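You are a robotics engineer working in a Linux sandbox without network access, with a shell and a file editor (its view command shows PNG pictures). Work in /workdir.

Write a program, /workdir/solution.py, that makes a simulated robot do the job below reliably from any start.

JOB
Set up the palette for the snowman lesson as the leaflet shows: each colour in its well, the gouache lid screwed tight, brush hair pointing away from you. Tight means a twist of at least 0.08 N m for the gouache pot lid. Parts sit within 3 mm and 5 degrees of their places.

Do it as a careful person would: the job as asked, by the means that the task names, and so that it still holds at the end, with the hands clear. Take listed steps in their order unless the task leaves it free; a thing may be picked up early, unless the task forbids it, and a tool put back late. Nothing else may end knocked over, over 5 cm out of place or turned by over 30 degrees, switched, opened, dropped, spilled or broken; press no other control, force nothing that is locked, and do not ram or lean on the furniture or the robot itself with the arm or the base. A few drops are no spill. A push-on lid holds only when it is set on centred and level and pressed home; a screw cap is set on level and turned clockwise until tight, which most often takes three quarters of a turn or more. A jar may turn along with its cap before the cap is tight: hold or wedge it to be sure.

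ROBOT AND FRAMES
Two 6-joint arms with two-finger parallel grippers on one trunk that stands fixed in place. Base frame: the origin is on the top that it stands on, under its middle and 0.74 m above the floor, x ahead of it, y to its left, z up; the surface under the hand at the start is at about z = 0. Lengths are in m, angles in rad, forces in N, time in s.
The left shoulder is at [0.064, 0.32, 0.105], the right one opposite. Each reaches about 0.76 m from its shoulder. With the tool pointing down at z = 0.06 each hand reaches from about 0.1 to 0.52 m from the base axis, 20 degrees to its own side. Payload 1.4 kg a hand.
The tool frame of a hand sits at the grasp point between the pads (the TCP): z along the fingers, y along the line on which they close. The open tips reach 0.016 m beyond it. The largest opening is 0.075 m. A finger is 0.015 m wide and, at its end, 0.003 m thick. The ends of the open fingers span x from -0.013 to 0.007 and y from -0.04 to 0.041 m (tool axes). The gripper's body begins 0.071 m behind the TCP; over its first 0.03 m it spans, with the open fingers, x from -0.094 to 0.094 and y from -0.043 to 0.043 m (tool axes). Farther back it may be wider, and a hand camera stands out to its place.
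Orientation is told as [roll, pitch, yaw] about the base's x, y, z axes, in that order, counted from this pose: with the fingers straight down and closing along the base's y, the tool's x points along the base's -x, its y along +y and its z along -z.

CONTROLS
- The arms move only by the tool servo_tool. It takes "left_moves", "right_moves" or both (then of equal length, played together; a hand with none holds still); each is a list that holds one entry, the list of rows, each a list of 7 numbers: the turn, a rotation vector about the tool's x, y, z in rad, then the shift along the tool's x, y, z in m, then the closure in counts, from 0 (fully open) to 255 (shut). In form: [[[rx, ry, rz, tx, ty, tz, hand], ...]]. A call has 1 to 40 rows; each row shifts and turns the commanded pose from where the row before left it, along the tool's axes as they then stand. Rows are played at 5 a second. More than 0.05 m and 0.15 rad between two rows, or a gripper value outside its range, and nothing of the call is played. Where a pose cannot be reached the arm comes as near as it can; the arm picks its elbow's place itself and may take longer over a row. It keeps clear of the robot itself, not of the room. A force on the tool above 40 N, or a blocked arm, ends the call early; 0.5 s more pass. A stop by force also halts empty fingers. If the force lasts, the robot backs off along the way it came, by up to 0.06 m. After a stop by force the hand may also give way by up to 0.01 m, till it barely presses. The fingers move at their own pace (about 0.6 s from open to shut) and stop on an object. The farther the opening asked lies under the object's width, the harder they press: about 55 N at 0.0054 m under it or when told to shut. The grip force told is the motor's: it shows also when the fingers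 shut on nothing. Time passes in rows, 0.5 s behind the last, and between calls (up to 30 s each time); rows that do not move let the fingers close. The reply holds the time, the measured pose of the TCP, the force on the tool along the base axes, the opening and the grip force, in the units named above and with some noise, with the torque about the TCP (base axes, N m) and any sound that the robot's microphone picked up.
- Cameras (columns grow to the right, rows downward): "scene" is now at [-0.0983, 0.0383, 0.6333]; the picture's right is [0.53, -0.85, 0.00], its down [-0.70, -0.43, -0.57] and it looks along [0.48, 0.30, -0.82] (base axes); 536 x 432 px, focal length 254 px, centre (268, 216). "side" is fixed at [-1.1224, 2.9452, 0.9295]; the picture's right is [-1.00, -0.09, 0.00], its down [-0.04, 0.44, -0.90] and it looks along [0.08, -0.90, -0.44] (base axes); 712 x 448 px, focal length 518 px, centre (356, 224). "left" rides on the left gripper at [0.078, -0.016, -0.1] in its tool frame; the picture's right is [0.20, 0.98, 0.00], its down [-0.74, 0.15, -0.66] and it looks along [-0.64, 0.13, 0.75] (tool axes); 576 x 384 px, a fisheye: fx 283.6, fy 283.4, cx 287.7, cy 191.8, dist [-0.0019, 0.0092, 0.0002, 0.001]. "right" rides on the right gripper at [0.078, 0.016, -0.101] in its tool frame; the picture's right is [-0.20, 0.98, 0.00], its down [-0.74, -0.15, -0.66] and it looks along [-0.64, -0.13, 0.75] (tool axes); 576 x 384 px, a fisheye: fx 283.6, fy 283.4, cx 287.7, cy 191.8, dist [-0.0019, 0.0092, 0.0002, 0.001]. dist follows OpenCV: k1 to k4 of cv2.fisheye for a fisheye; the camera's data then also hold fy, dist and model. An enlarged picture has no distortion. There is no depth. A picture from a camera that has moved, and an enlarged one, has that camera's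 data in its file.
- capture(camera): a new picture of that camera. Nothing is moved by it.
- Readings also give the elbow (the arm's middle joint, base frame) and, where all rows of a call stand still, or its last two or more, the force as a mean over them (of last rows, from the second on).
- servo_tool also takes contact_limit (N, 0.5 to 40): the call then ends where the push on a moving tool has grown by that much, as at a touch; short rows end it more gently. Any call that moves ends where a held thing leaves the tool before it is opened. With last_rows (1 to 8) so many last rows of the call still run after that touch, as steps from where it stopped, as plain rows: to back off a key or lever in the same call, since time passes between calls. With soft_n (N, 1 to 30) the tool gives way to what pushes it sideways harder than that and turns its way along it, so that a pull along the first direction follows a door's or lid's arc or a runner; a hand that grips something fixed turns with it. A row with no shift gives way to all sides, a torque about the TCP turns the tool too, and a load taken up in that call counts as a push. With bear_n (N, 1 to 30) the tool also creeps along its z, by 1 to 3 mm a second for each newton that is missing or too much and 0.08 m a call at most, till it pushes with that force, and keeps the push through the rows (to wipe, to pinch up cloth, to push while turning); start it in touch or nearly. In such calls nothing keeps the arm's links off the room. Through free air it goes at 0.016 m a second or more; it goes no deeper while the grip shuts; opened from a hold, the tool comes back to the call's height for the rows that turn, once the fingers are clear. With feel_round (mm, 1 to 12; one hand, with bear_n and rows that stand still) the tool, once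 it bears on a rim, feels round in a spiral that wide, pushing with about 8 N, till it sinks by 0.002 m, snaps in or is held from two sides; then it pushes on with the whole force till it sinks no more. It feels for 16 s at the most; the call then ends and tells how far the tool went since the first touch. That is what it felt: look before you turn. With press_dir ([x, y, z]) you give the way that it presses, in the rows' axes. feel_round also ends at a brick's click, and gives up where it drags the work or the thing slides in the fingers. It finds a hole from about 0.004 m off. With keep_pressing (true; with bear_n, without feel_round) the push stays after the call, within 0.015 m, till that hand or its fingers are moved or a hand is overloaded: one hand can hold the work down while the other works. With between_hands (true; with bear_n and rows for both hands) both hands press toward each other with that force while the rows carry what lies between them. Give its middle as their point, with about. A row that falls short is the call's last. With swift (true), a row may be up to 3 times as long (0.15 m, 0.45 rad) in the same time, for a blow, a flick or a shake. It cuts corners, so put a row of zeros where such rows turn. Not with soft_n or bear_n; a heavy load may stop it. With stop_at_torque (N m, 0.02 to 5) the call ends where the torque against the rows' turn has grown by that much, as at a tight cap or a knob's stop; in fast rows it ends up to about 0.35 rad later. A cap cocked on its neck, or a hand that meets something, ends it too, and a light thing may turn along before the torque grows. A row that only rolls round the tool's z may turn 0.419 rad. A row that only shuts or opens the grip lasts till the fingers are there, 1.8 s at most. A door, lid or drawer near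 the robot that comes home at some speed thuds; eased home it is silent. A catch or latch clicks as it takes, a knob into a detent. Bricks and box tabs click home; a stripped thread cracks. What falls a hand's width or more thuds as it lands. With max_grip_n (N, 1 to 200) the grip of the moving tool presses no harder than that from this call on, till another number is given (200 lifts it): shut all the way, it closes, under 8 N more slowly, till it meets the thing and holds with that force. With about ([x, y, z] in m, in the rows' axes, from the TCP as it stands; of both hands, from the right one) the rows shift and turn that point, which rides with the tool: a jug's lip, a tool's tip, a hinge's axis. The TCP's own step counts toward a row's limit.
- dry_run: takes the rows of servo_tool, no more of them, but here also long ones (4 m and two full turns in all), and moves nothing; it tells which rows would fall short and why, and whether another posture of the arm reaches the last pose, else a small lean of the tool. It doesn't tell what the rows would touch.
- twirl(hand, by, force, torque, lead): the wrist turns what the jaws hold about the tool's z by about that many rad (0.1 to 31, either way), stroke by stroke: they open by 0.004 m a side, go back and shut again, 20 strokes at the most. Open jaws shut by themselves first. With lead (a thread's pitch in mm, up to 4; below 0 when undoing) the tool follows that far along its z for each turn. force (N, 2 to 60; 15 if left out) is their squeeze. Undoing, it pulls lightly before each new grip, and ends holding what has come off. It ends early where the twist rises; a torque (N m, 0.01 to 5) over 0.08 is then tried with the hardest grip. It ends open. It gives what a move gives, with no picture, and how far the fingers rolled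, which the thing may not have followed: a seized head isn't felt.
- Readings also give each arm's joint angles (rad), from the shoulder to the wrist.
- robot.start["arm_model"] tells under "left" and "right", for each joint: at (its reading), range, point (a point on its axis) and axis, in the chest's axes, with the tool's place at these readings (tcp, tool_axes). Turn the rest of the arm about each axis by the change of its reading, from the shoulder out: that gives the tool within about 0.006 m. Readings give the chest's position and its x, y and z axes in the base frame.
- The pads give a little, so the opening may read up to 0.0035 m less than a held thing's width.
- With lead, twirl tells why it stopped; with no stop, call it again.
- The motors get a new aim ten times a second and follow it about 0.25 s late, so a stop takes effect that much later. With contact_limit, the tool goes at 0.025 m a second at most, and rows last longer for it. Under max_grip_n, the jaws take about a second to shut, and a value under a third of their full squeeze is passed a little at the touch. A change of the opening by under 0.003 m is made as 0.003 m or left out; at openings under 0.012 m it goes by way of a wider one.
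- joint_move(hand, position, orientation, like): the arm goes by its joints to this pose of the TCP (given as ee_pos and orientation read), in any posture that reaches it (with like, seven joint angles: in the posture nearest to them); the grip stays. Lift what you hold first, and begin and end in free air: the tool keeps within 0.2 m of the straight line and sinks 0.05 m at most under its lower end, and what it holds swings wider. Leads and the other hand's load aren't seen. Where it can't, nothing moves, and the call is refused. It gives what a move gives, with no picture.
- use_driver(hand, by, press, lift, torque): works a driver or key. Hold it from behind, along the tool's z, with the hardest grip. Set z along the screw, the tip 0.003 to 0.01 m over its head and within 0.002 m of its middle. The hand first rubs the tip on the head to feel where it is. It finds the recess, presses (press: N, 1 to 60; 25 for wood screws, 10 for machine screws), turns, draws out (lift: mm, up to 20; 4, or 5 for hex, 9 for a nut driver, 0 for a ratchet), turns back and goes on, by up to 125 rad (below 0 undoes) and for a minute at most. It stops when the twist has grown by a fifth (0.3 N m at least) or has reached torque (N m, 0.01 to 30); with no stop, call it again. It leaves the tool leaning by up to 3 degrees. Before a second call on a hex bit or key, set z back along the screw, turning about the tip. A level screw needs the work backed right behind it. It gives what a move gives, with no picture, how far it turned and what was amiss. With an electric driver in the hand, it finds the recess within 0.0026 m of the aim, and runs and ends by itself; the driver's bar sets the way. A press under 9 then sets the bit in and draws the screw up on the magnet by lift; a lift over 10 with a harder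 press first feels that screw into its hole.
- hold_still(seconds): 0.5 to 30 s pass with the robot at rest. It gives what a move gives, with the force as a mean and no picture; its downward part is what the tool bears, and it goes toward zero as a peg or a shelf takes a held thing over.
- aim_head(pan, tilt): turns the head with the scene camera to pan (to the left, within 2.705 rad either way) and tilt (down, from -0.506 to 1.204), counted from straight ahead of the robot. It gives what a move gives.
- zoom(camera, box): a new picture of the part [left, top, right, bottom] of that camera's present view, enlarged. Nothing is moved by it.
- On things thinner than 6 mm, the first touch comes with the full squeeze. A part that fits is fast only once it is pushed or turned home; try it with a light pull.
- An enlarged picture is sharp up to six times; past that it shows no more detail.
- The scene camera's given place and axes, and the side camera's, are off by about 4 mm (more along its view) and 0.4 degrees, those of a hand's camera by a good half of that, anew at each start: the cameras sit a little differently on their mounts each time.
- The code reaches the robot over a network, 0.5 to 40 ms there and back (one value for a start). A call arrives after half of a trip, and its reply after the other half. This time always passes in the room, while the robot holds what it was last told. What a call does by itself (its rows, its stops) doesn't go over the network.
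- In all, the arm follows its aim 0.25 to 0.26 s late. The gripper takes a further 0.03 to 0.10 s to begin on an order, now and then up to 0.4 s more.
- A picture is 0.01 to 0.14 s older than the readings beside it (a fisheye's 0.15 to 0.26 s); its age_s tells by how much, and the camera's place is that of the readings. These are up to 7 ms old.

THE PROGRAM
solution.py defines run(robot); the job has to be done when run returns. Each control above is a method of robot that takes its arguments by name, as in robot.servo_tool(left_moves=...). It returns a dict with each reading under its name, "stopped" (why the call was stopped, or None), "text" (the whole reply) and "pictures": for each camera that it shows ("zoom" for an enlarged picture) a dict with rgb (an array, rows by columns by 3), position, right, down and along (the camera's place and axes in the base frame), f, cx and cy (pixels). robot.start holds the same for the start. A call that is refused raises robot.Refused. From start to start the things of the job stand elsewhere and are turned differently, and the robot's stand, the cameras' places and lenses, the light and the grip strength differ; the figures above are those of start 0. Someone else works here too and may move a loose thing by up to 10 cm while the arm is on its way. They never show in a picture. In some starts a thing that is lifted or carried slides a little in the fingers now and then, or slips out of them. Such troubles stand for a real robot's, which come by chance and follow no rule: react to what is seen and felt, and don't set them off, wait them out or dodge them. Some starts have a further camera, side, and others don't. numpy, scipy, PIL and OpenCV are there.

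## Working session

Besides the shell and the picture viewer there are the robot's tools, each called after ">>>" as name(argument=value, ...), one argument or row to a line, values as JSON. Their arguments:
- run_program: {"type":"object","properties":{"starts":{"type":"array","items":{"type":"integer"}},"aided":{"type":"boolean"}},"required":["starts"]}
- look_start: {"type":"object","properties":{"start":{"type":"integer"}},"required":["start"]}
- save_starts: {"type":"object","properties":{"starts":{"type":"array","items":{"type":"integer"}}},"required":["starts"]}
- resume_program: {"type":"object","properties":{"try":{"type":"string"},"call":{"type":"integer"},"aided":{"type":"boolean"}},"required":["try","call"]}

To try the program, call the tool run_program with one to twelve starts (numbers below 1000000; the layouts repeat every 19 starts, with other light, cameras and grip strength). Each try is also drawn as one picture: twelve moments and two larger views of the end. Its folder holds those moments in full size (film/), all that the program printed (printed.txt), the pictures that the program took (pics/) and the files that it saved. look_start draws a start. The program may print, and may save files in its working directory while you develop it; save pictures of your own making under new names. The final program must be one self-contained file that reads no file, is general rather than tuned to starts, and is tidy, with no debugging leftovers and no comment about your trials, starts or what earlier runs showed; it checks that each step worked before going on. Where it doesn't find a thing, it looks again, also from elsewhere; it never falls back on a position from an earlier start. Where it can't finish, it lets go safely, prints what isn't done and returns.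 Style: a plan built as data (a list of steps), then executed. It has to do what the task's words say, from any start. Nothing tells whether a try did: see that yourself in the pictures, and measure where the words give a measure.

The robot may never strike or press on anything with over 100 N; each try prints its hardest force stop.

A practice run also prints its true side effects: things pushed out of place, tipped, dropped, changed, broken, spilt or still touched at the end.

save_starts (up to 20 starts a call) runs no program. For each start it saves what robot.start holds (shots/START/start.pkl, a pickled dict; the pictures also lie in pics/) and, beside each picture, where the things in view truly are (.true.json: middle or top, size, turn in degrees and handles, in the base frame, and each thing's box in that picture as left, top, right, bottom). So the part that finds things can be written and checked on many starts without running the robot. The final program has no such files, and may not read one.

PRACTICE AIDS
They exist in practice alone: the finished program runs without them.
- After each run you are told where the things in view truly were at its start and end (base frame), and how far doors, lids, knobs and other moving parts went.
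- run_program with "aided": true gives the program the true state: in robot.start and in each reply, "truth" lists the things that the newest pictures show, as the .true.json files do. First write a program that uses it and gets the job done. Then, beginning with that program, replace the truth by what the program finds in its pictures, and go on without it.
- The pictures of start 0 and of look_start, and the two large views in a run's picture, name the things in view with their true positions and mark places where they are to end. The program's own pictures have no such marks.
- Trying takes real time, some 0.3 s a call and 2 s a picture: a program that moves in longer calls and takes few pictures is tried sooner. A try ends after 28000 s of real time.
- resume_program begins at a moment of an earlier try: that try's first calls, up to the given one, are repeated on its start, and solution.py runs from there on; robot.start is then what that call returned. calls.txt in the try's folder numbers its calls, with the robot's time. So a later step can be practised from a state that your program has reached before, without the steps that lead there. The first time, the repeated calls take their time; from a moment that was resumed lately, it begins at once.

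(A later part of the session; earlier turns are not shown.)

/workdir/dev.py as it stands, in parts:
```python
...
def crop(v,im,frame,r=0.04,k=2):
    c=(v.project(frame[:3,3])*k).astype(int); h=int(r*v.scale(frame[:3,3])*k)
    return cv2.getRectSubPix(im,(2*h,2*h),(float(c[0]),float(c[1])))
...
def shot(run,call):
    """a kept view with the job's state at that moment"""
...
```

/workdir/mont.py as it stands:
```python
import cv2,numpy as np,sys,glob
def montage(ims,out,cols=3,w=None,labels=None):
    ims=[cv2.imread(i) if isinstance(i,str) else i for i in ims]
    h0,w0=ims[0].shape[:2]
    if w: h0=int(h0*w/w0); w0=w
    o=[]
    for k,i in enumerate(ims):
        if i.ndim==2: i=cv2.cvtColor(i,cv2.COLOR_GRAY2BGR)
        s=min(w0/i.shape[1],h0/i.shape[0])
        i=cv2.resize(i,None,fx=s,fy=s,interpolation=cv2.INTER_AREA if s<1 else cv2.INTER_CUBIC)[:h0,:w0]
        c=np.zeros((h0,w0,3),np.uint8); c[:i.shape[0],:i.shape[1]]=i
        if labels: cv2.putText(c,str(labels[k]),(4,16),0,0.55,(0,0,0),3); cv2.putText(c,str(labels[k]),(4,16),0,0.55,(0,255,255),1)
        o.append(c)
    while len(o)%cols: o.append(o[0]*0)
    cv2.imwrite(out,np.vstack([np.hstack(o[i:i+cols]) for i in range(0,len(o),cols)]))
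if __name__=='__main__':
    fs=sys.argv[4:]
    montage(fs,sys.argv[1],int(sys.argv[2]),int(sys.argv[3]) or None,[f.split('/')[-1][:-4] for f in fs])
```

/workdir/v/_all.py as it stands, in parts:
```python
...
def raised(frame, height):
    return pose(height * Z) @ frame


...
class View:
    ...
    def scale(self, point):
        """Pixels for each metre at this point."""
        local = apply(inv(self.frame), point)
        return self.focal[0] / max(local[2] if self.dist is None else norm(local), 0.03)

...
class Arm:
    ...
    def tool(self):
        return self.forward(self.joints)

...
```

```bash
cd /workdir && cat src/i_job.py
```

```text
# -------------------------------------------------------------------- the job

def parts():
    """The leaflet: each part with its colour, in percent of the palette's white, and its place."""
    colours = {"leaf green": (35, 74, 20), "lemon": (113, 104, 9), "orange": (112, 56, 16), "ochre": (89, 72, 33),
               "turquoise": (21, 72, 75), "cobalt": (24, 38, 94), "violet": (49, 26, 75), "grey": (58, 61, 66),
               "sienna": (47, 28, 21), "red": (100, 22, 20), "rose": (104, 51, 75), "black": (24, 24, 24)}
    floor = -WELL_DEPTH
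    return [Thing(name + " pan", PAN, colour, (*well, floor)) for (name, colour), well in zip(colours.items(), PAN_WELLS)] + [
        Thing("mixing dish", DISH, (42, 56, 80), (*DISH_WELL, floor), -np.pi / 2),
        Thing("gouache pot", POT, (105, 106, 110), (*POT_WELL, floor)),
        Thing("dipper", DIPPER, (32, 33, 34), (*DIPPER_WELL, floor)),
        Thing("lid", LID, (33, 34, 36), (*POT_WELL, floor + LID_SEAT)),
        Thing("wash brush", WASH_BRUSH, (24, 53, 53), (0, 0.171, 0.0155)),
        Thing("round brush", ROUND_BRUSH, (64, 22, 21), (0, 0.130, 0.014))]


LID_SEAT = 0.034
GRIP_FORCE = 20
PARKED = [(heading, 0.24, 0.16, 0.2) for heading in (1.3, 0.9, 0.5, 0.2, 0.0)]
SWUNG_BACK, SWUNG_IN = [(2.3, 0.45, 0.17, 0.55)], [(-0.5, 0.42, 0.17, 0.5)]
SURVEY_POSTURES = [(SWUNG_BACK, SWUNG_BACK), (SWUNG_IN, SWUNG_BACK), (SWUNG_BACK, SWUNG_IN)]
SURVEY_TILES = grid((-0.23, 0.05), (-0.4, -0.19, 0.02, 0.23, 0.44), (0,))


class Job:
    def __init__(self, robot):
        self.robot = robot
        self.arms = [Arm(robot, side) for side in ("left", "right")]
        self.things = {thing.name: thing for thing in parts()}
        self.desk = self.head = self.head_error = self.white = None

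    # ---- moving about

    def travel(self, arm, tool):
        goal = arm.solve(tool, 0.005)
        path = None if goal is None else route(self.desk, arm, goal)
        if path is None:
            raise Trouble("the %s arm has no free way" % arm.side)
        reason = arm.follow(path)
        if reason:
            raise Trouble("the %s arm was stopped on its way: %s" % (arm.side, reason))

    def take_posture(self, arm, postures):
        """Takes the first of these postures for which there is room."""
        for posture in postures:
            tool = polar(arm, *posture)
            joints = arm.solve(tool)
            if gap(arm.tool, tool)[0] < 0.02:
                return
            if joints is not None and room_at(arm, joints, WIDEST, self.desk.obstacles(arm)) > 0.015:
                return self.travel(arm, tool)

    def employ(self, arm):
        for other in self.arms:
            if other is not arm:
                self.take_posture(other, PARKED)
        if len(arm.sightings) < 3:
            self.calibrate(arm)

    # ---- the head's camera

    def orient(self):
        """Finds the palette and turns the head to it."""
        view = View(self.robot.start["pictures"]["scene"])
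        for pan in (None, 0.5, -0.5, 0.0):
            if pan is not None:
                self.robot.aim_head(pan=pan, tilt=0.95)
                view = View(self.robot.capture(camera="scene")["pictures"]["scene"])
            fit = best_fit([find_palette(view, [pose(point, rot(yaw * Z)) for yaw in np.arange(-9, 10, 3) * DEG], 0.07)
                            for point in grid((0.27, 0.4), np.arange(-0.5, 0.51, 0.125), (PALETTE_TOP,))], np.eye(4))
            if fit.score > 0.7:
                break
        else:
            raise Trouble("the palette is not to be seen")
        palette = pose(view.on_level(view.project(fit.frame[:3, 3]), PALETTE_TOP), rot(yaw_of(fit.frame) * Z))
        self.desk = Desk(palette, list(self.things.values()), self.arms)
        sight = apply(palette, (-0.08, 0.05, 0)) - view.frame[:3, 3] * [1, 0, 1]
        self.robot.aim_head(pan=float(np.arctan2(sight[1], sight[0])), tilt=float(np.arctan2(-sight[2], norm(sight[:2]))))
        self.head = View(self.robot.capture(camera="scene")["pictures"]["scene"])

    def head_view(self, point, radius):
        box = self.head.box(point, radius, self.head.size[0] / self.head.size[1])
        view = View(self.robot.zoom(camera="scene", box=box)["pictures"]["zoom"])
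        if self.head_error is not None:
            view.frame = self.head_error @ view.frame
        view.white = self.white
        self.desk.hide_robot(view)
        return view

    def check_palette(self):
        """The first time this ties the head's camera to the palette; later it follows a palette that has moved."""
        desk = self.desk
        view = self.head_view(desk.palette[:3, 3], 0.24)
        guesses = [desk.palette @ turned(yaw * Z) for yaw in np.arange(-10, 11, 2) * DEG]
        fit = find_palette(view.without(desk.hulls(view)), guesses, 0.1)
        if fit.score < 0.6:
            raise Trouble("the palette is not to be seen")
        if self.head_error is None:
            self.head_error, self.white = desk.palette @ inv(fit.frame), white_of(view, fit.frame)
            return
        seen = pose(view.on_level(view.project(fit.frame[:3, 3]), PALETTE_TOP), rot(yaw_of(fit.frame) * Z))
        shift, turn = gap(seen, desk.palette)
        if shift > 2 * MM or turn > 0.6 * DEG:
            for thing in desk.things:
                if thing.placed:
                    thing.frame = seen @ inv(desk.palette) @ thing.frame
            desk.palette = seen

    def sweep_for_missing(self, views, tilts):
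        kinds = {id(thing.kind): thing.kind for thing in self.desk.things if thing.frame is None}
        claim(self.desk, [sighting for kind in kinds.values() if tilts == LEVEL or not is_long(kind)
                          for sighting in sweep(self.desk, views, kind, tilts)])

    def survey(self, wanted=None):
        """Looks over the desk with the head's camera, the arms out of its way, till these things are found."""
        wanted, views = wanted or self.desk.things, []
        for postures in SURVEY_POSTURES:
            for arm, posture in sorted(zip(self.arms, postures), key=lambda pair: pair[1] is SWUNG_IN):
                self.take_posture(arm, posture + PARKED)
            self.check_palette()
            views += [self.head_view(point, 0.19) for point in apply(self.desk.origin, SURVEY_TILES)]
            self.sweep_for_missing(views[-len(SURVEY_TILES):], LEVEL)
            if all(thing.frame is not None for thing in wanted):
                return
        self.sweep_for_missing(views, FALLEN)

    # ---- the hands' cameras

    def calibrate(self, arm):
        """Learns the errors of an arm's readings from views of its fingers and of the palette."""
        arm.open_to(WIDEST)
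        fingers_found = False
        for spin, height, lean, aside in ((0, 0.14, 0.15, 0), (0.7, 0.11, 0.0, 0.06), (-0.7, 0.12, 0.35, -0.06),
                                          (0.3, 0.13, 0.3, 0), (-0.3, 0.13, 0.1, 0)):
            sight = (apply(self.desk.palette, (-0.02, aside, 0)) - arm.chain.base) * [1, 1, 0]
            far = np.clip((norm(sight) - 0.4) / 0.2, 0, 1)
            turn = rot((np.arctan2(sight[1], sight[0]) + spin * (1 - 0.4 * far)) * Z)
            offset = sight - 0.06 * turn @ X
            offset *= np.clip(norm(offset), 0.22, 0.4) / norm(offset)
            self.travel(arm, pose(arm.chain.base + offset + height * Z, turn @ rot(-(lean + 0.2 * far) * Y) @ FINGERS_DOWN))
            fingers_found = fingers_found or arm.find_fingers()
            if fingers_found:
                view = arm.look()
                fit = self.palette_in([view], arm, True)
                if fit.score > 0.6:
                    arm.white = white_of(view, fit.frame) if arm.white is None else arm.white
                    arm.learn(inv(arm.tool) @ fit.frame, fit.covariance, self.desk.palette)
            if len(arm.sightings) >= 3:
                return
        raise Trouble("the %s hand's camera does not make out its fingers and the palette" % arm.side)

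    def palette_in(self, views, arm, afar=False, guess=None):
        """Fits the palette in pictures from this hand, the widest first."""
        desk = self.desk
        views = [view.without(desk.hulls(view)) for view in views]
        guess = desk.palette if guess is None else guess
        if afar:
            guess = find_palette(views[0], [guess @ turned(yaw * Z) for yaw in np.arange(-9, 10, 1.5) * DEG], 0.04).frame
        spread = np.repeat([3 * MM, 1 * DEG], 3) * (3 if afar else 1)
        fit = refine(views[:1], palette_edges, guess, guess, spread, (8, 5, 3))
        return refine(views, palette_edges, fit.frame, guess, spread, (5, 3, 2, 2))

    def examine(self, arm, thing):
        """Takes a close look at a loose thing and its neighbours."""
        desk, kind, before = self.desk, thing.kind, thing.frame
        view = arm.look(thing.middle, 0.065 + kind.half[0])
        clear = view.without(desk.hulls(view, thing))
        guesses = [raised(before, height) @ turned(yaw * Z) for yaw in np.arange(-6, 7, 3) * DEG for height in (-0.004, 0.004)]
        fit = pinpoint(clear, kind.edges, guesses, 0.025, CLOSE_UP)
        if fit.score < SURE:
            fit = best_fit([fit, locate(desk, clear, kind, thing.middle, 0.025, CLOSE_UP)], None)
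        if fit.score < 0.5 or fit.seen < 0.3:
            thing.refuted.append(thing.middle)
            thing.frame = None
            raise Trouble("the %s is not where it was seen" % thing.name)
        thing.frame = aligned(kind, fit.frame, before)
        shift = thing.middle - middle_of(kind, before)
        for other in desk.lying(thing):
            if not other.placed and norm(other.middle - thing.middle) < 0.085:
                fit = pinpoint(view, other.kind.edges, [pose(share * shift) @ other.frame for share in (0, 1)], 0.012, CLOSE_UP)
                if fit.score > LIKELY and fit.seen > 0.5:
                    other.frame = fit.frame

    def inspect_load(self, arm):
        """Measures how the thing sits in the fingers; gives the picture."""
        thing = arm.load
        kind, guess = thing.kind, arm.tool @ arm.hold
        view = arm.look(middle_of(kind, guess), 0.045 + 0.8 * kind.half[0])
        fit = refine([view], kind.edges, guess, guess, np.repeat([3 * MM, 5 * DEG], 3), (12, 8, 5, 3, 2, 2))
        if fit.score < SURE:
            pad = arm.tool @ pose(PAD * Z)
            guesses = [pad @ turned(pitch * Y) @ inv(pad) @ guess for pitch in np.arange(-30, 31, 5) * DEG]
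            fit = best_fit([fit, pinpoint(view, kind.edges, guesses, 0.015, CLOSE_UP)], None)
        if fit.score < 0.45:
            raise Trouble("the %s is not to be seen in the fingers" % thing.name)
        thing.frame = aligned(kind, fit.frame, guess)
        arm.hold = inv(arm.tool) @ thing.frame
        return view

    # ---- picking and putting

    def pick(self, thing, homeward=True):
        """Picks the thing up; gives the transfer that this begins."""
        transfer = Planner(self.desk, thing).next_transfer(homeward)
        for _ in range(3):
            if transfer is None:
                raise Trouble("no hand gets at the %s" % thing.name)
            arm = transfer.arm
            self.employ(arm)
            arm.open_to(WIDEST)
            self.travel(arm, hover_of(transfer.pick.tool, thing, thing.frame))
            self.examine(arm, thing)
            planner = Planner(self.desk, thing)
            transfer = planner.renewed(transfer) or planner.next_transfer(homeward)
            if transfer and transfer.arm is arm:
                shift, turn = gap(arm.tool, hover_of(transfer.pick.tool, thing, thing.frame))
                if shift < 0.02 and turn < 25 * DEG:
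                    break
        else:
            raise Trouble("no grip on the %s holds up to a close look" % thing.name)
        tool = transfer.pick.tool
        hover = hover_of(tool, thing, thing.frame)
        arm.open_to(transfer.pick.opening)
        arm.slide(hover)
        reason = (arm.slide(between(tool, hover, 0.5), contact_limit=TOUCH)
                  or arm.nudge(between(tool, hover, 0.33), contact_limit=TOUCH)
                  or arm.nudge(tool, 3, contact_limit=TOUCH))
        if gap(arm.tool, tool)[0] > 3.5 * MM:
            raise Trouble("the fingers met something on the way to the %s (%s)" % (thing.name, reason))
        arm.open_to(0)
        arm.play(arm.still(2), max_grip_n=GRIP_FORCE)
        if not -5 * MM < arm.opening - thing.kind.width < 2 * MM:
            raise Trouble("the fingers did not close on the %s" % thing.name)
        arm.load, arm.hold, thing.placed = thing, inv(transfer.grip), False
        arm.slide(raised(arm.tool, 0.01), lifted_of(tool, thing, thing.frame))
        self.check_grip(arm)
        return transfer

    def check_grip(self, arm):
        if arm.opening < arm.load.kind.width - 6 * MM:
            raise Trouble("the %s has slipped out of the fingers" % arm.load.name)

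    def release(self, arm):
        """Opens a little and draws the fingers back."""
        thing, tool = arm.load, arm.tool
        thing.frame = tool @ arm.hold
        arm.open_to(thing.kind.width + 2 * Planner.PUT_GAPS[0])
        arm.play(arm.still(2))
        arm.load = None
        hover = hover_of(tool, thing, thing.frame)
        arm.slide(between(tool, hover, 0.4))
        arm.open_to(WIDEST)
        arm.slide(hover)

    def rest(self, arm, frame):
        """Sets the load down at a resting place."""
        thing = arm.load
        self.travel(arm, lifted_of(frame @ inv(arm.hold), thing, frame))
        self.inspect_load(arm)
        tool = frame @ inv(arm.hold)
        arm.slide(raised(tool, 0.012), raised(tool, 0.005))
        arm.nudge(raised(tool, -0.005), 6, contact_limit=3)
        self.check_grip(arm)
        self.release(arm)
        thing.frame = resting(self.desk, thing.kind, thing.middle, frame[:3, :3])

    def line_up(self, arm, home, rim):
        """Brings the load to just over the rim of its place; gives the tool's pose for any height over that rim."""
        thing, desk = arm.load, self.desk

        def over(height):
            return raised(palette @ home, rim + height) @ inv(arm.hold)

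        palette = desk.palette
        self.travel(arm, over(0.03))
        self.check_grip(arm)
        close = self.inspect_load(arm)
        views = [arm.look(), close]
        fit = self.palette_in(views, arm)
        if fit.score < 0.6:
            fit = self.palette_in(views, arm, True)
        if fit.score < 0.6 or gap(fit.frame, desk.palette)[0] > 0.012:
            self.palette_doubted = True
            raise Trouble("the palette is not where it was seen")
        seen = inv(arm.tool) @ fit.frame
        arm.learn(seen, fit.covariance, desk.palette)
        palette = arm.tool @ seen
        arm.slide(over(0.015))
        arm.nudge(over(0.01))
        for _ in range(4):
            arm.nudge(over(0.006))
            self.check_grip(arm)
            hold = arm.hold
            view = self.inspect_load(arm)
            fit = refine([view.without(desk.hulls(view))], palette_edges, palette, palette,
                         np.repeat([1 * MM, 0.15 * DEG], 3), (8, 5, 3, 2, 2))
            palette = fit.frame
            if norm(apply(hold, thing.skin) - apply(arm.hold, thing.skin), axis=1).max() < 1.5 * MM:
                break
        for height in (0.004, 0.0028, 0.002, 0.0015, 0.0012):
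            arm.nudge(over(height))
            misses = apply(arm.tool @ arm.hold, thing.skin) - apply(over(height) @ arm.hold, thing.skin)
            if height < 0.003 and np.abs(misses[:, :2]).max() < 0.5 * MM:
                break
        return over

    def insert(self, arm, home):
        """Lowers the load into its well or cradle."""
        thing = arm.load
        depth = (POST_TOP if home[2, 3] > 0 else 0) - home[2, 3]
        over = self.line_up(arm, home, depth)
        arm.nudge(over(-0.0035), 3, contact_limit=TOUCH)
        if arm.tool[2, 3] > over(-0.0018)[2, 3]:
            arm.nudge(over(0.01))
            raise Trouble("the %s caught on the rim of its place" % thing.name)
        arm.nudge(over(-depth - 0.0005), 3, contact_limit=3)
        self.check_grip(arm)
        self.release(arm)

    def is_home(self, thing, frame, palette):
        home = palette @ thing.home
        shift, turn = gap(aligned(thing.kind, frame, home), home)
        return shift < 2.5 * MM and turn < 4 * DEG

    def confirm(self, arm, thing):
        """Checks from the hand that the thing sits in its place."""
        desk, kind = self.desk, thing.kind
        view = arm.look(thing.middle, 0.06 + kind.half[0])
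        model = above(kind.edges, 1 * MM - thing.home[2, 3])
        fit = refine([view.without(desk.hulls(view, thing))], model, thing.frame, thing.frame,
                     np.repeat([3 * MM, 3 * DEG], 3), CLOSE_UP)
        palette = self.palette_in([view], arm).frame
        if fit.score < 0.45 or not self.is_home(thing, fit.frame, palette):
            raise Trouble("the %s does not sit in its place" % thing.name)
        thing.frame, thing.placed = desk.palette @ inv(palette) @ fit.frame, True

    def place(self, thing):
        for _ in range(4):
            transfer = self.pick(thing)
            if transfer.home:
                self.insert(transfer.arm, inv(self.desk.palette) @ transfer.put.frame)
                return self.confirm(transfer.arm, thing)
            self.rest(transfer.arm, transfer.put.frame)
        raise Trouble("the %s does not get nearer to its place" % thing.name)


TOUCH = 8
```

```bash
cd /workdir && cat dev.py devtail.py x1.py build.py dims.py; cat runs/011_start3/trace.txt
```

```text
import sys,glob,pickle,importlib
def source(upto='z'):
    return ''.join(open(f).read() for f in sorted(glob.glob('/workdir/src/*.py')) if f.split('/')[-1][0]<=upto)
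open('/workdir/v/_all.py','w').write(source())
sys.path.insert(0,'/workdir/v')
from _all import *
from mont import montage
np.set_printoptions(suppress=True,linewidth=200)
def load(run): return pickle.load(open(glob.glob('/workdir/runs/'+run+'/log.pkl')[0],'rb'))
def views(log):
    out=[];last=None
    for n,k,r in log:
        if 'left_ee_pos' in r: last=r
        if n in('zoom','capture'):
            c=View(list(r['pictures'].values())[0]); c.name=k['camera']; c.kind=n; c.reading=last; out.append(c)
    return out
def draw(v,model,frame,im=None,k=2,col=None):
    if im is None: im=cv2.resize(v.rgb[:,:,::-1],None,fx=k,fy=k,interpolation=cv2.INTER_CUBIC)
    e,uv,n=imaged(v,model,frame)
    ok=v.shows(uv); e,uv,n=e[ok],uv[ok],n[ok]
    if len(e)==0: return im
    d,c=find_edges(v,e,uv,n,2)
    for p,dd,cc in zip(uv,d,c): cv2.circle(im,tuple(np.round(((p+.5)*k-.5)*16).astype(int)),18,col or ((0,255,0) if cc>0.03 and abs(dd)<1 else (0,0,255)),-1,cv2.LINE_AA,4)
    return im
def crop(v,im,frame,r=0.04,k=2):
    c=(v.project(frame[:3,3])*k).astype(int); h=int(r*v.scale(frame[:3,3])*k)
    return cv2.getRectSubPix(im,(2*h,2*h),(float(c[0]),float(c[1])))
def plane(v,frame,a,b,ra,rb,res=0.0001,gain=1):
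    """rectify the plane through frame origin spanned by a (right), b (up); 5 mm grid"""
    A,B=np.meshgrid(np.arange(ra[0],ra[1],res),np.arange(rb[1],rb[0],-res))
    o=np.clip(sample(v.rgb,v.project(apply(frame,A[...,None]*a+B[...,None]*b)))*float(gain),0,255).astype(np.uint8)[:,:,::-1].copy()
    for x in np.arange(np.ceil(ra[0]*200),ra[1]*200):
        for y in np.arange(np.ceil(rb[0]*200),rb[1]*200):
            cv2.circle(o,(int(round((x/200-ra[0])/res)),int(round((rb[1]-y/200)/res))),3 if x==0 and y==0 else 1,(0,0,255),-1)
    return o
def shot(run,call):
    """a kept view with the job's state at that moment"""
    f=glob.glob('/workdir/runs/%s*/views/%04d_*.pkl'%(run,call))[0]; d=pickle.load(open(f,'rb')); v=View.__new__(View); v.__dict__.update(d['view'])
    v.rgb=cv2.imdecode(v.rgb,1); v.hidden=cv2.imdecode(v.hidden,0); v.image=cv2.GaussianBlur(v.rgb.astype(np.float32),(0,0),0.7)
    class R: start=pickle.load(open(f.split('/views')[0]+'/start.pkl','rb')); Refused=Exception
    job=Job(R); st=d['state']
    for a,e in zip(job.arms,st['arms']): a.__dict__.update(e); a.load=e['load'] and job.things[e['load']]
    for n,e in st['things'].items(): job.things[n].__dict__.update(e)
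    job.desk=Desk(st['desk'][0],list(job.things.values()),job.arms); job.desk.palette=st['desk'][1]; job.white=st['white']; job.truth=d['truth']
    return v,job
def six(F): return '(%s | %s)'%(' '.join('%.1f'%(v*1e3) for v in F[:3,3]),' '.join('%.1f'%(v/DEG) for v in rotvec(F)))
def tinted(v,im):
    m=cv2.resize(v.hidden,im.shape[1::-1],interpolation=cv2.INTER_NEAREST); c,_=cv2.findContours(m,cv2.RETR_LIST,cv2.CHAIN_APPROX_SIMPLE); cv2.drawContours(im,c,-1,(255,128,0),1); return im
# ======== development only
import pickle,time,traceback,sys,os
np.set_printoptions(suppress=True,linewidth=200)
class Dev:
    robot=None; job=None; fits=[]; t0=time.time(); lines=open('trace.txt','w'); shots=0
def say(*a):
    print('[%d %.0fs %.0f]'%(Dev.robot.calls,Dev.robot.clock,time.time()-Dev.t0),*a,file=Dev.lines,flush=True)
class Logged:
    def __init__(s,robot,calls=0):
        s._r=robot; s.start=robot.start; s.Refused=robot.Refused; s.calls=calls; s.clock=0; s.truth={}; s.log=[]; s.see(robot.start)
    def see(s,r):
        s.clock=r.get('clock',s.clock)
        for x in r.get('truth') or []: s.truth[x['name']]=x
    def __getattr__(s,n):
        def f(**k):
            r=getattr(s._r,n)(**k); s.calls+=1; s.see(r)
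            s.log.append((s.calls,n,k,{a:b for a,b in r.items() if a not in('pictures','truth')}))
            if r.get('stopped'): say('   STOPPED',r['stopped'])
            t=r.get('text','')
            if 'ound' in t or 'heard' in t: say('   TEXT',[l for l in t.splitlines() if 'ound' in l or 'heard' in l])
            return r
        return f
def six(F): return '(%s | %s)'%(' '.join('%.1f'%(v*1e3) for v in F[:3,3]),' '.join('%.1f'%(v/DEG) for v in rotvec(F)))
TRUE_NAMES={'wash brush':'teal wash brush','gouache pot':'square gouache pot','dipper':'steel dipper'}
def true_of(thing):
    return Dev.robot.truth.get(TRUE_NAMES.get(thing.name,thing.name.replace(' pan',' paint pan')))
def true_text(thing):
    x=true_of(thing)
    if not x: return ''
    off=round((Dev.job.desk.origin[1,3]-.285)/.05)*.05
    c=np.array(x.get('centre',x.get('middle',(0,0,0))))-[.35,.285+off,PALETTE_TOP]-middle_of(thing.kind,thing.home)
    return 'TRUE rel home %s yaw %s tilt %s'%((c*1e3).round(1),x.get('yaw'),x.get('tilt'))
def keep(view,tag,**data):
    Dev.shots+=1
    d=dict(view.__dict__); d['image']=None; d['spread']={}; d['rgb']=cv2.imencode('.jpg',view.rgb,[1,97,cv2.IMWRITE_JPEG_SAMPLING_FACTOR,cv2.IMWRITE_JPEG_SAMPLING_FACTOR_444])[1]; d['hidden']=cv2.imencode('.png',view.hidden)[1]
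    os.makedirs('views',exist_ok=True)
    pickle.dump(dict(view=d,state=state(Dev.job),truth=dict(Dev.robot.truth),**data),open('views/%04d_%s.pkl'%(Dev.robot.calls,tag),'wb'))
ARM_KEYS='errors sightings closure hold aim reading opening joints mount_error stated_mount white reply'.split()
def state(job):
    return dict(arms=[{**{k:getattr(a,k) for k in ARM_KEYS if k!='reply'},'load':a.load and a.load.name} for a in job.arms],
        things={n:dict(frame=t.frame,placed=t.placed,refuted=list(t.refuted)) for n,t in job.things.items()},
        desk=job.desk and (job.desk.origin,job.desk.palette),head_error=job.head_error,white=job.white,calls=Dev.robot.calls)
def restore(job,st):
    for a,d in zip(job.arms,st['arms']): a.__dict__.update(d); a.load=d['load'] and job.things[d['load']]
    for n,d in st['things'].items(): job.things[n].__dict__.update(d)
    job.desk=Desk(st['desk'][0],list(job.things.values()),job.arms); job.desk.palette=st['desk'][1]; job.head_error=st['head_error']; job.white=st['white']
def checkpoint(tag):
    os.makedirs('states',exist_ok=True)
    pickle.dump(state(Dev.job),open('states/%04d.pkl'%Dev.robot.calls,'wb')); say('CHECKPOINT',tag)
def begin(robot,resume=None):
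    """resume: (run folder, call)"""
    Dev.robot=R=Logged(robot)
    if resume:
        base=resume[0]
        R.start=pickle.load(open('/workdir/runs/%s/start.pkl'%base,'rb'))
    pickle.dump(dict(R.start),open('start.pkl','wb'))
    Dev.job=job=Job(R)
    if resume:
        restore(job,pickle.load(open('/workdir/runs/%s/states/%04d.pkl'%resume,'rb')))
        R.calls=resume[1]; job.head=View(R.capture(camera='scene')['pictures']['scene'])
    return job
def finish():
    pickle.dump(Dev.robot.log,open('log.pkl','wb'))
def wrap_method(cls,name,after=None,before=None):
    f=getattr(cls,name)
    def g(s,*a,**k):
        if before: before(s,*a,**k)
        try: r=f(s,*a,**k)
        except Trouble as e:
            if not hasattr(e,'told'): e.told=1; say('TROUBLE in',name,':',e)
            raise
        if after: after(r,s,*a,**k)
        return r
    setattr(cls,name,g)
_refine=refine
def refine(*a,**k):
    f=_refine(*a,**k); Dev.last=f; return f
_best=best_fit
def best_fit(*a):
    f=_best(*a); Dev.last=f; return f
wrap_method(Arm,'look',lambda r,s,*a:keep(r,s.side+('_zoom' if a else '_wide')))
wrap_method(Job,'head_view',lambda r,s,*a:keep(r,'head'))
wrap_method(Arm,'find_fingers',lambda r,s:say('fingers',s.side,r,'%.2f'%Dev.last.score,six(s.mount_error)))
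wrap_method(Arm,'learn',lambda r,s,seen,c,p:say('learn',s.side,(s.errors*np.r_[[1/DEG]*6,[1e3]*3]).round(1),'res',six(inv(p)@s.tool@seen)))
wrap_method(Job,'palette_in',lambda r,s,*a,**k:say('palette %.2f seen %.2f'%(r.score,r.seen),six(inv(s.desk.palette)@r.frame)))
def _ex_before(s,arm,t): Dev.before=t.frame
wrap_method(Job,'examine',lambda r,s,arm,t:say('examine',t.name,'moved',((t.middle-middle_of(t.kind,Dev.before))*1e3).round(1),'%.1f deg'%(gap(t.frame,Dev.before)[1]/DEG),'tilt %.1f'%(tilt_of(t.frame)/DEG),'z %.1f'%(t.frame[2,3]*1e3)),_ex_before)
def _il_before(s,arm): Dev.before=arm.hold
wrap_method(Job,'inspect_load',lambda r,s,arm:say('load %.2f/%.2f'%(Dev.last.score,Dev.last.seen),'change (tool axes)',((arm.hold[:3,3]-Dev.before[:3,3])*1e3).round(1),(rotvec(arm.hold@inv(Dev.before))/DEG).round(1),'y %.1f'%(apply(arm.hold,arm.load.kind.pinch)[1]*1e3),'w %.1f'%(arm.opening*1e3),true_text(arm.load)),_il_before)
def _nudge(r,s,frame,*a,**k):
    e=s.tool@inv(frame); say('   nudge miss',((s.tool[:3,3]-frame[:3,3])*1e3).round(1),(rotvec(e)/DEG).round(1),'F',s.reply[s.side+'_contact_force'],k or '',r or '',true_text(s.load) if s.load else '')
wrap_method(Arm,'nudge',_nudge)
def _tr(r,s,*a):
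    sl=lambda x:np.arccos(-x.tool[2,2])/DEG
    say('plan',s.thing.name,r and '%s cost %.1f slant %.0f/%.0f open %.0f home %s skew %.0f to %s'%(r.arm.side,r.cost,sl(r.pick),sl(r.put),r.pick.opening*1e3,r.home,gap(r.pick.tool,r.pick.frame@r.grip)[1]/DEG,six(r.put.frame)))
wrap_method(Planner,'next_transfer',_tr)
wrap_method(Job,'pick',lambda r,s,t,*a:say('picked',t.name,'w %.1f'%(r.arm.opening*1e3),r.arm.reply[r.arm.side+'_gripper_force']))
wrap_method(Job,'confirm',lambda r,s,arm,t:say('CONFIRMED',t.name,six(inv(s.desk.palette@t.home)@aligned(t.kind,t.frame,s.desk.palette@t.home)),true_text(t)))
wrap_method(Job,'sweep_for_missing',lambda r,s,*a:say('swept; missing',[t.name for t in s.desk.things if t.frame is None],'tilted',[(t.name,round(tilt_of(t.frame)/DEG)) for t in s.desk.lying() if tilt_of(t.frame)>.15]))
wrap_method(Job,'check_palette',lambda r,s:say('head palette %.2f'%Dev.last.score,six(s.desk.palette)))
for _n in('travel','rest','insert','line_up','release','calibrate','place'): wrap_method(Job,_n)
def run(robot):
    job=begin(robot)
    try:
        job.orient(); job.survey(); checkpoint('survey')
        for t in list(job.things.values())[:3]:
            job.place(t); checkpoint(t.name)
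    except Exception: say(traceback.format_exc())
    finish()
"""build.py [dev]: writes solution.py"""
import sys,glob
src=''.join(open(f).read() for f in sorted(glob.glob('/workdir/src/*.py')))
if len(sys.argv)>1: src+='\n\n'+open('/workdir/devtail.py').read()+'\n'+(open(sys.argv[1]).read() if sys.argv[1]!='dev' else '')
open('/workdir/solution.py','w').write(src)
compile(src,'solution.py','exec'); print(len(src.splitlines()),'lines')
from dev import *
def bundle(views,frames,model,p0,sp,shared=True,doubt=(1*MM,0.5*DEG),reach=(8,5,4,3,3),level=None):
    """model(p)->model fn; one world pose per view, tied together by a prior"""
    p=np.array(p0,float); p0=p.copy(); frames=list(frames)
    for R in reach:
        obs=[]
        for v,F in zip(views,frames):
            eye=apply(inv(F),v.frame[:3,3]); E=model(p)(eye); E0=facing(E,eye)
            e,uv,n=imaged(v,lambda _:E,F); idx=[np.where((np.abs(E-x).reshape(len(E),-1).max(1)<1e-12))[0][0] for x in e]
            o,c=find_edges(v,e,uv,n,R); obs.append((eye,idx,uv+o[:,None]*n,n,np.minimum(c/.06,1)))
        N=len(p)
        def res(x):
            r=[(x[:N]-p0)/sp]; Fs=[F@twist(x[N+6*j:N+6*j+6]*[1e-3,1e-3,1e-3,.01,.01,.01]) for j,F in enumerate(frames)]
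            for v,F,(eye,idx,aim,n,tr) in zip(views,Fs,obs):
                E=model(x[:N])(eye)
                r.append(((v.project(apply(F,E[idx,0]))-aim)*n).sum(1)*tr/(0.25*R))
                if shared: r.append(untwist(inv(Fs[0])@F)/np.repeat(doubt,3)*2)
                if level: r.append(F[:2,2]/level*2)
            return np.concatenate(r)
        r=least_squares(res,np.r_[p,np.zeros(6*len(views))],loss='cauchy',max_nfev=12); x=r.x; p=x[:N]
        frames=[F@twist(x[N+6*j:N+6*j+6]*[1e-3,1e-3,1e-3,.01,.01,.01]) for j,F in enumerate(frames)]
    sd=np.sqrt(np.diag(np.linalg.pinv(r.jac.T@r.jac)))[:N]
    print(' '.join(f'{a:.2f}({b:.2f})' for a,b in zip(p,sd)))
    for F in frames: print('   ',(F[:3,3]*1e3).round(1),round(yaw_of(F)/DEG,1),round(tilt_of(F)/DEG,1))
    return p,frames
def start(views,model,p,yaws,rad=0.02):
    out=[]
    for v in views:
        c=scan(v,model,[pose(np.array(p)+dz*Z,rot(a*Z)) for a in np.array(yaws)*DEG for dz in(-.003,0,.003)],rad)
        out.append(max((refine([v],model,k,k,[.02]*3+[.03,.03,.2],(10,8,6,4,3)) for k in c),key=lambda f:f.score).frame)
    return out
def fixed_line(a,b,dark=NOWHERE,face=NOWHERE,n=12):
    return line(a,b,dark,face,step=norm(np.array(b)-a)/(n+.5))
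def fixed_rect(c,a,b,o,face=NOWHERE,corner=0,n=10):
    return np.concatenate([fixed_line(c+h-(q-corner*unit(q)),c+h+(q-corner*unit(q)),o*unit(h),face,n) for h,q in((a,b),(-a,b),(b,a),(-b,a))])
[5 14s 18] head palette 0.98 (354.6 -110.8 23.0 | 0.0 0.0 0.2)
[15 14s 57] swept; missing [] tilted [('turquoise pan', 24), ('gouache pot', 14)]
[15 14s 57] CHECKPOINT survey
[15 14s 59] plan leaf green pan right cost 1.2 slant 19/20 open 50 home True skew 0 to (426.4 -25.6 15.0 | 0.0 0.0 90.2)
[19 54s 95] fingers right True 0.80 (-2.6 0.6 3.1 | -0.2 -0.1 0.0)
[20 54s 97] palette 0.97 seen 0.85 (2.9 9.6 9.2 | 1.3 -4.5 2.0)
[20 54s 97] learn right [-0.3  0.7  0.3  3.3 -1.2  1.9 18.7  0.6  0.1] res (0.1 0.0 0.1 | 0.0 -0.1 0.0)
[22 57s 102] palette 0.95 seen 0.56 (-1.2 1.1 0.3 | -0.1 -0.1 0.2)
[22 57s 102] learn right [-0.6  0.6  0.3  3.3 -1.3  1.7 18.8  1.2 -0. ] res (-0.5 0.5 0.2 | -0.0 -0.0 0.1)
[24 61s 107] palette 0.92 seen 0.81 (1.0 0.0 2.3 | -0.0 -0.4 -0.1)
[24 61s 107] learn right [-0.6  0.4  0.6  3.4 -1.4  1.6 19.9  2.3 -0.5] res (0.5 -0.0 1.1 | -0.0 -0.2 -0.1)
[26 65s 113] examine leaf green pan moved [1.2 5.1 2. ] 3.5 deg tilt 1.8 z 15.8
[29 69s 117]    nudge miss [-0.5 -0.   2.3] [ 0.1 -0.1  0.3] F [-0.6, -1.8, 0.1] {'contact_limit': 8}  
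[30 70s 118]    nudge miss [-0.4 -1.   0.8] [ 0.  -0.1  0. ] F [-0.7, 0.2, 0.8] {'contact_limit': 8}  
[32 74s 125] picked leaf green pan w 33.2 16.5
[34 77s 131] load 0.77/0.73 change (tool axes) [-0.2 -0.7  4.5] [1.1 1.4 0.6] y -0.4 w 33.2 TRUE rel home [-1.  1. 35.] yaw -90.0 tilt 2
[35 77s 132] palette 0.87 seen 0.41 (0.8 0.2 0.2 | 0.4 -0.3 -0.1)
[35 77s 132] learn right [-0.6  0.6  0.5  3.5 -1.4  1.6 19.7  1.8 -0.2] res (0.4 0.2 -0.3 | 0.3 -0.3 -0.1)
[37 80s 135]    nudge miss [-0.3 -0.7  0.3] [-0.   0.1 -0.2] F [0.8, 1.3, 0.9]   TRUE rel home [-2.  0. 20.] yaw -90.0 tilt 1
[38 81s 136]    nudge miss [0.3 0.5 0.4] [ 0.  -0.3  0.1] F [-1.2, -2.5, -1.4]   TRUE rel home [ 0.  0. 17.] yaw -89.0 tilt 1
[39 81s 138] load 0.78/0.73 change (tool axes) [ 0.1  0.1 -0.3] [ 0.1 -0.  -0.1] y -0.2 w 33.2 TRUE rel home [ 0.  0. 17.] yaw -89.0 tilt 1
[40 82s 139]    nudge miss [-0.2 -0.2 -0.2] [-0.1 -0.1  0.1] F [0.2, 0.4, 0.6]   TRUE rel home [-1.  0. 14.] yaw -89.0 tilt 1
[41 82s 140]    nudge miss [ 0.3 -0.7  0.5] [0.4 0.3 0.1] F [-0.8, 0.1, 0.5]   TRUE rel home [-1.  0. 14.] yaw -89.0 tilt 1
[42 83s 142]    nudge miss [-1.6  1.  -0.2] [-0.3 -0.1  0.3] F [0.4, -0.6, 0.5]   TRUE rel home [-2.  0. 13.] yaw -89.0 tilt 1
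[43 84s 143]    nudge miss [ 0.7  0.4 -0.4] [-0.  -0.1 -0.3] F [-1.1, -0.4, -1.1]   TRUE rel home [-1.  1. 12.] yaw -89.0 tilt 1
[44 85s 145]    nudge miss [0.7 1.2 0.3] [-0.  -0.1 -0.1] F [0.2, 0.4, 0.5]   TRUE rel home [ 0.  2. 12.] yaw -89.0 tilt 1
[45 86s 147]    nudge miss [-0.2 -0.  -0.9] [-0.1  0.  -0.2] F [0.5, -0.2, 1.0] {'contact_limit': 8}  TRUE rel home [-1.  1.  6.] yaw -89.0 tilt 1
[46 88s 149]    STOPPED stopped in row 3 (right hand): the force on the tool changed by as much as was asked; the commanded pose now lies on the row's line, as far along as the tool got
[46 88s 149]    nudge miss [ 0.5 -0.   3. ] [-0.  -0.1  0.2] F [-0.7, -0.3, -0.8] {'contact_limit': 3} stopped in row 3 (right hand): the force on the tool changed by as much as was asked; the commanded pose now lies on the row's line, as far along as the tool got TRUE rel home [-1.  0.  5.] yaw -89.0 tilt 1
[50 91s 155] palette 0.89 seen 0.19 (-0.8 1.6 0.2 | 0.2 -0.2 -0.0)
[50 91s 155] TROUBLE in confirm : the leaf green pan does not sit in its place
[50 91s 155] Traceback (most recent call last):
  File "solution.py", line 1710, in run
    job.place(t); checkpoint(t.name)
    ~~~~~~~~~^^^
  File "solution.py", line 1670, in g
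    try: r=f(s,*a,**k)
           ~^^^^^^^^^^
  File "solution.py", line 1595, in place
    return self.confirm(transfer.arm, thing)
           ~~~~~~~~~~~~^^^^^^^^^^^^^^^^^^^^^
  File "solution.py", line 1670, in g
    try: r=f(s,*a,**k)
           ~^^^^^^^^^^
  File "solution.py", line 1587, in confirm
    raise Trouble("the %s does not sit in its place" % thing.name)
<run_path>.Trouble: the leaf green pan does not sit in its place
```

View /workdir/start0/pics/000_scene.png

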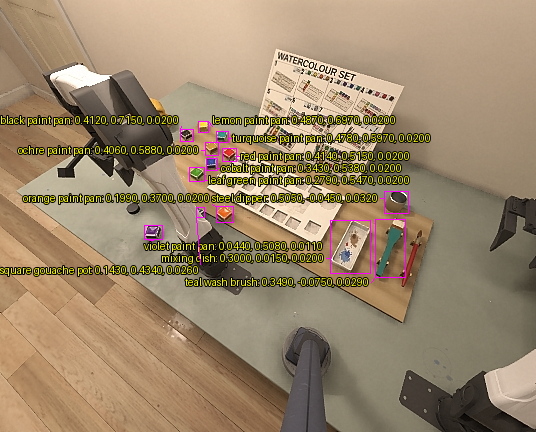

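```bash
cd /workdir && ls runs/011_start3 runs/011_start3/views && cat t17.py && cat > t18.py <<'E'
from dev import *
ims=[]
for c in (26,34,39,50):
    v,job=shot('011',c); t=job.things['leaf green pan']; arm=job.arms[1]
    F=arm.tool@arm.hold if arm.load else t.frame
    im=cv2.resize(np.clip(v.rgb[:,:,::-1]*1.3,0,255).astype(np.uint8),None,fx=2,fy=2,interpolation=cv2.INTER_CUBIC)
    ims.append(crop(v,im,raised(F,.012),0.035)); print(v.size,v.scale(F[:3,3]))
montage(ims,'v/a.png',2,600)
E
python t18.py
```

```text
runs/011_start3:
calls.txt
film
film.png
log.pkl
pics
printed.txt
solution.py
start.pkl
states
trace.txt
views

runs/011_start3/views:
0005_head.pkl
0006_head.pkl
0007_head.pkl
0008_head.pkl
0009_head.pkl
0010_head.pkl
0011_head.pkl
0012_head.pkl
0013_head.pkl
0014_head.pkl
0015_head.pkl
0020_right_wide.pkl
0022_right_wide.pkl
0024_right_wide.pkl
0026_right_zoom.pkl
0034_right_zoom.pkl
0035_right_wide.pkl
0039_right_zoom.pkl
0050_right_zoom.pkl
from dev import *
ims=[]
v,job=shot('011',26); a=job.arms[1]; t=job.things['leaf green pan']; a.look=lambda *x:v; job.examine(a,t)
ims.append(crop(v,draw(v,PAN.edges,t.frame,k=6),t.frame@pose(.011*Z),.028,6))
print('scale',v.scale(t.middle),v.focal,norm(v.frame[:3,3]-t.middle))
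for n in('cobalt pan',):
    o=job.things[n]; print(n,six(o.frame))
v,job=shot('011',39); a=job.arms[1]; a.look=lambda *x:v; job.inspect_load(a); t=a.load
ims.append(crop(v,draw(v,PAN.edges,t.frame,k=4),t.frame@pose(.011*Z),.028,4))
v,job=shot('011',50); t=job.things['leaf green pan']; m=above(PAN.edges,.009)
f=pinpoint(v,m,[raised(t.frame,z) for z in(0,-.003,-.006)],.01,CLOSE_UP); w=v.without([apply(f.frame,t.skin)])
p=refine([w],palette_edges,job.desk.palette,job.desk.palette,[.005]*3+[.02]*3,(12,8,5,3,2,2))
print(f.score,p.score,six(inv(p.frame)@f.frame),six(inv(job.desk.palette)@p.frame))
im=draw(v,m,f.frame,k=5); ims.append(crop(v,im,f.frame@pose(.011*Z),.028,5)); ims.append(draw(w,palette_edges,p.frame))
montage(ims,'v/a.png',2,850)
[576 576] 2690.204322246732
[576 576] 3951.5277947833415
[576 576] 3947.315078952572
[576 576] 2873.432872287281
```

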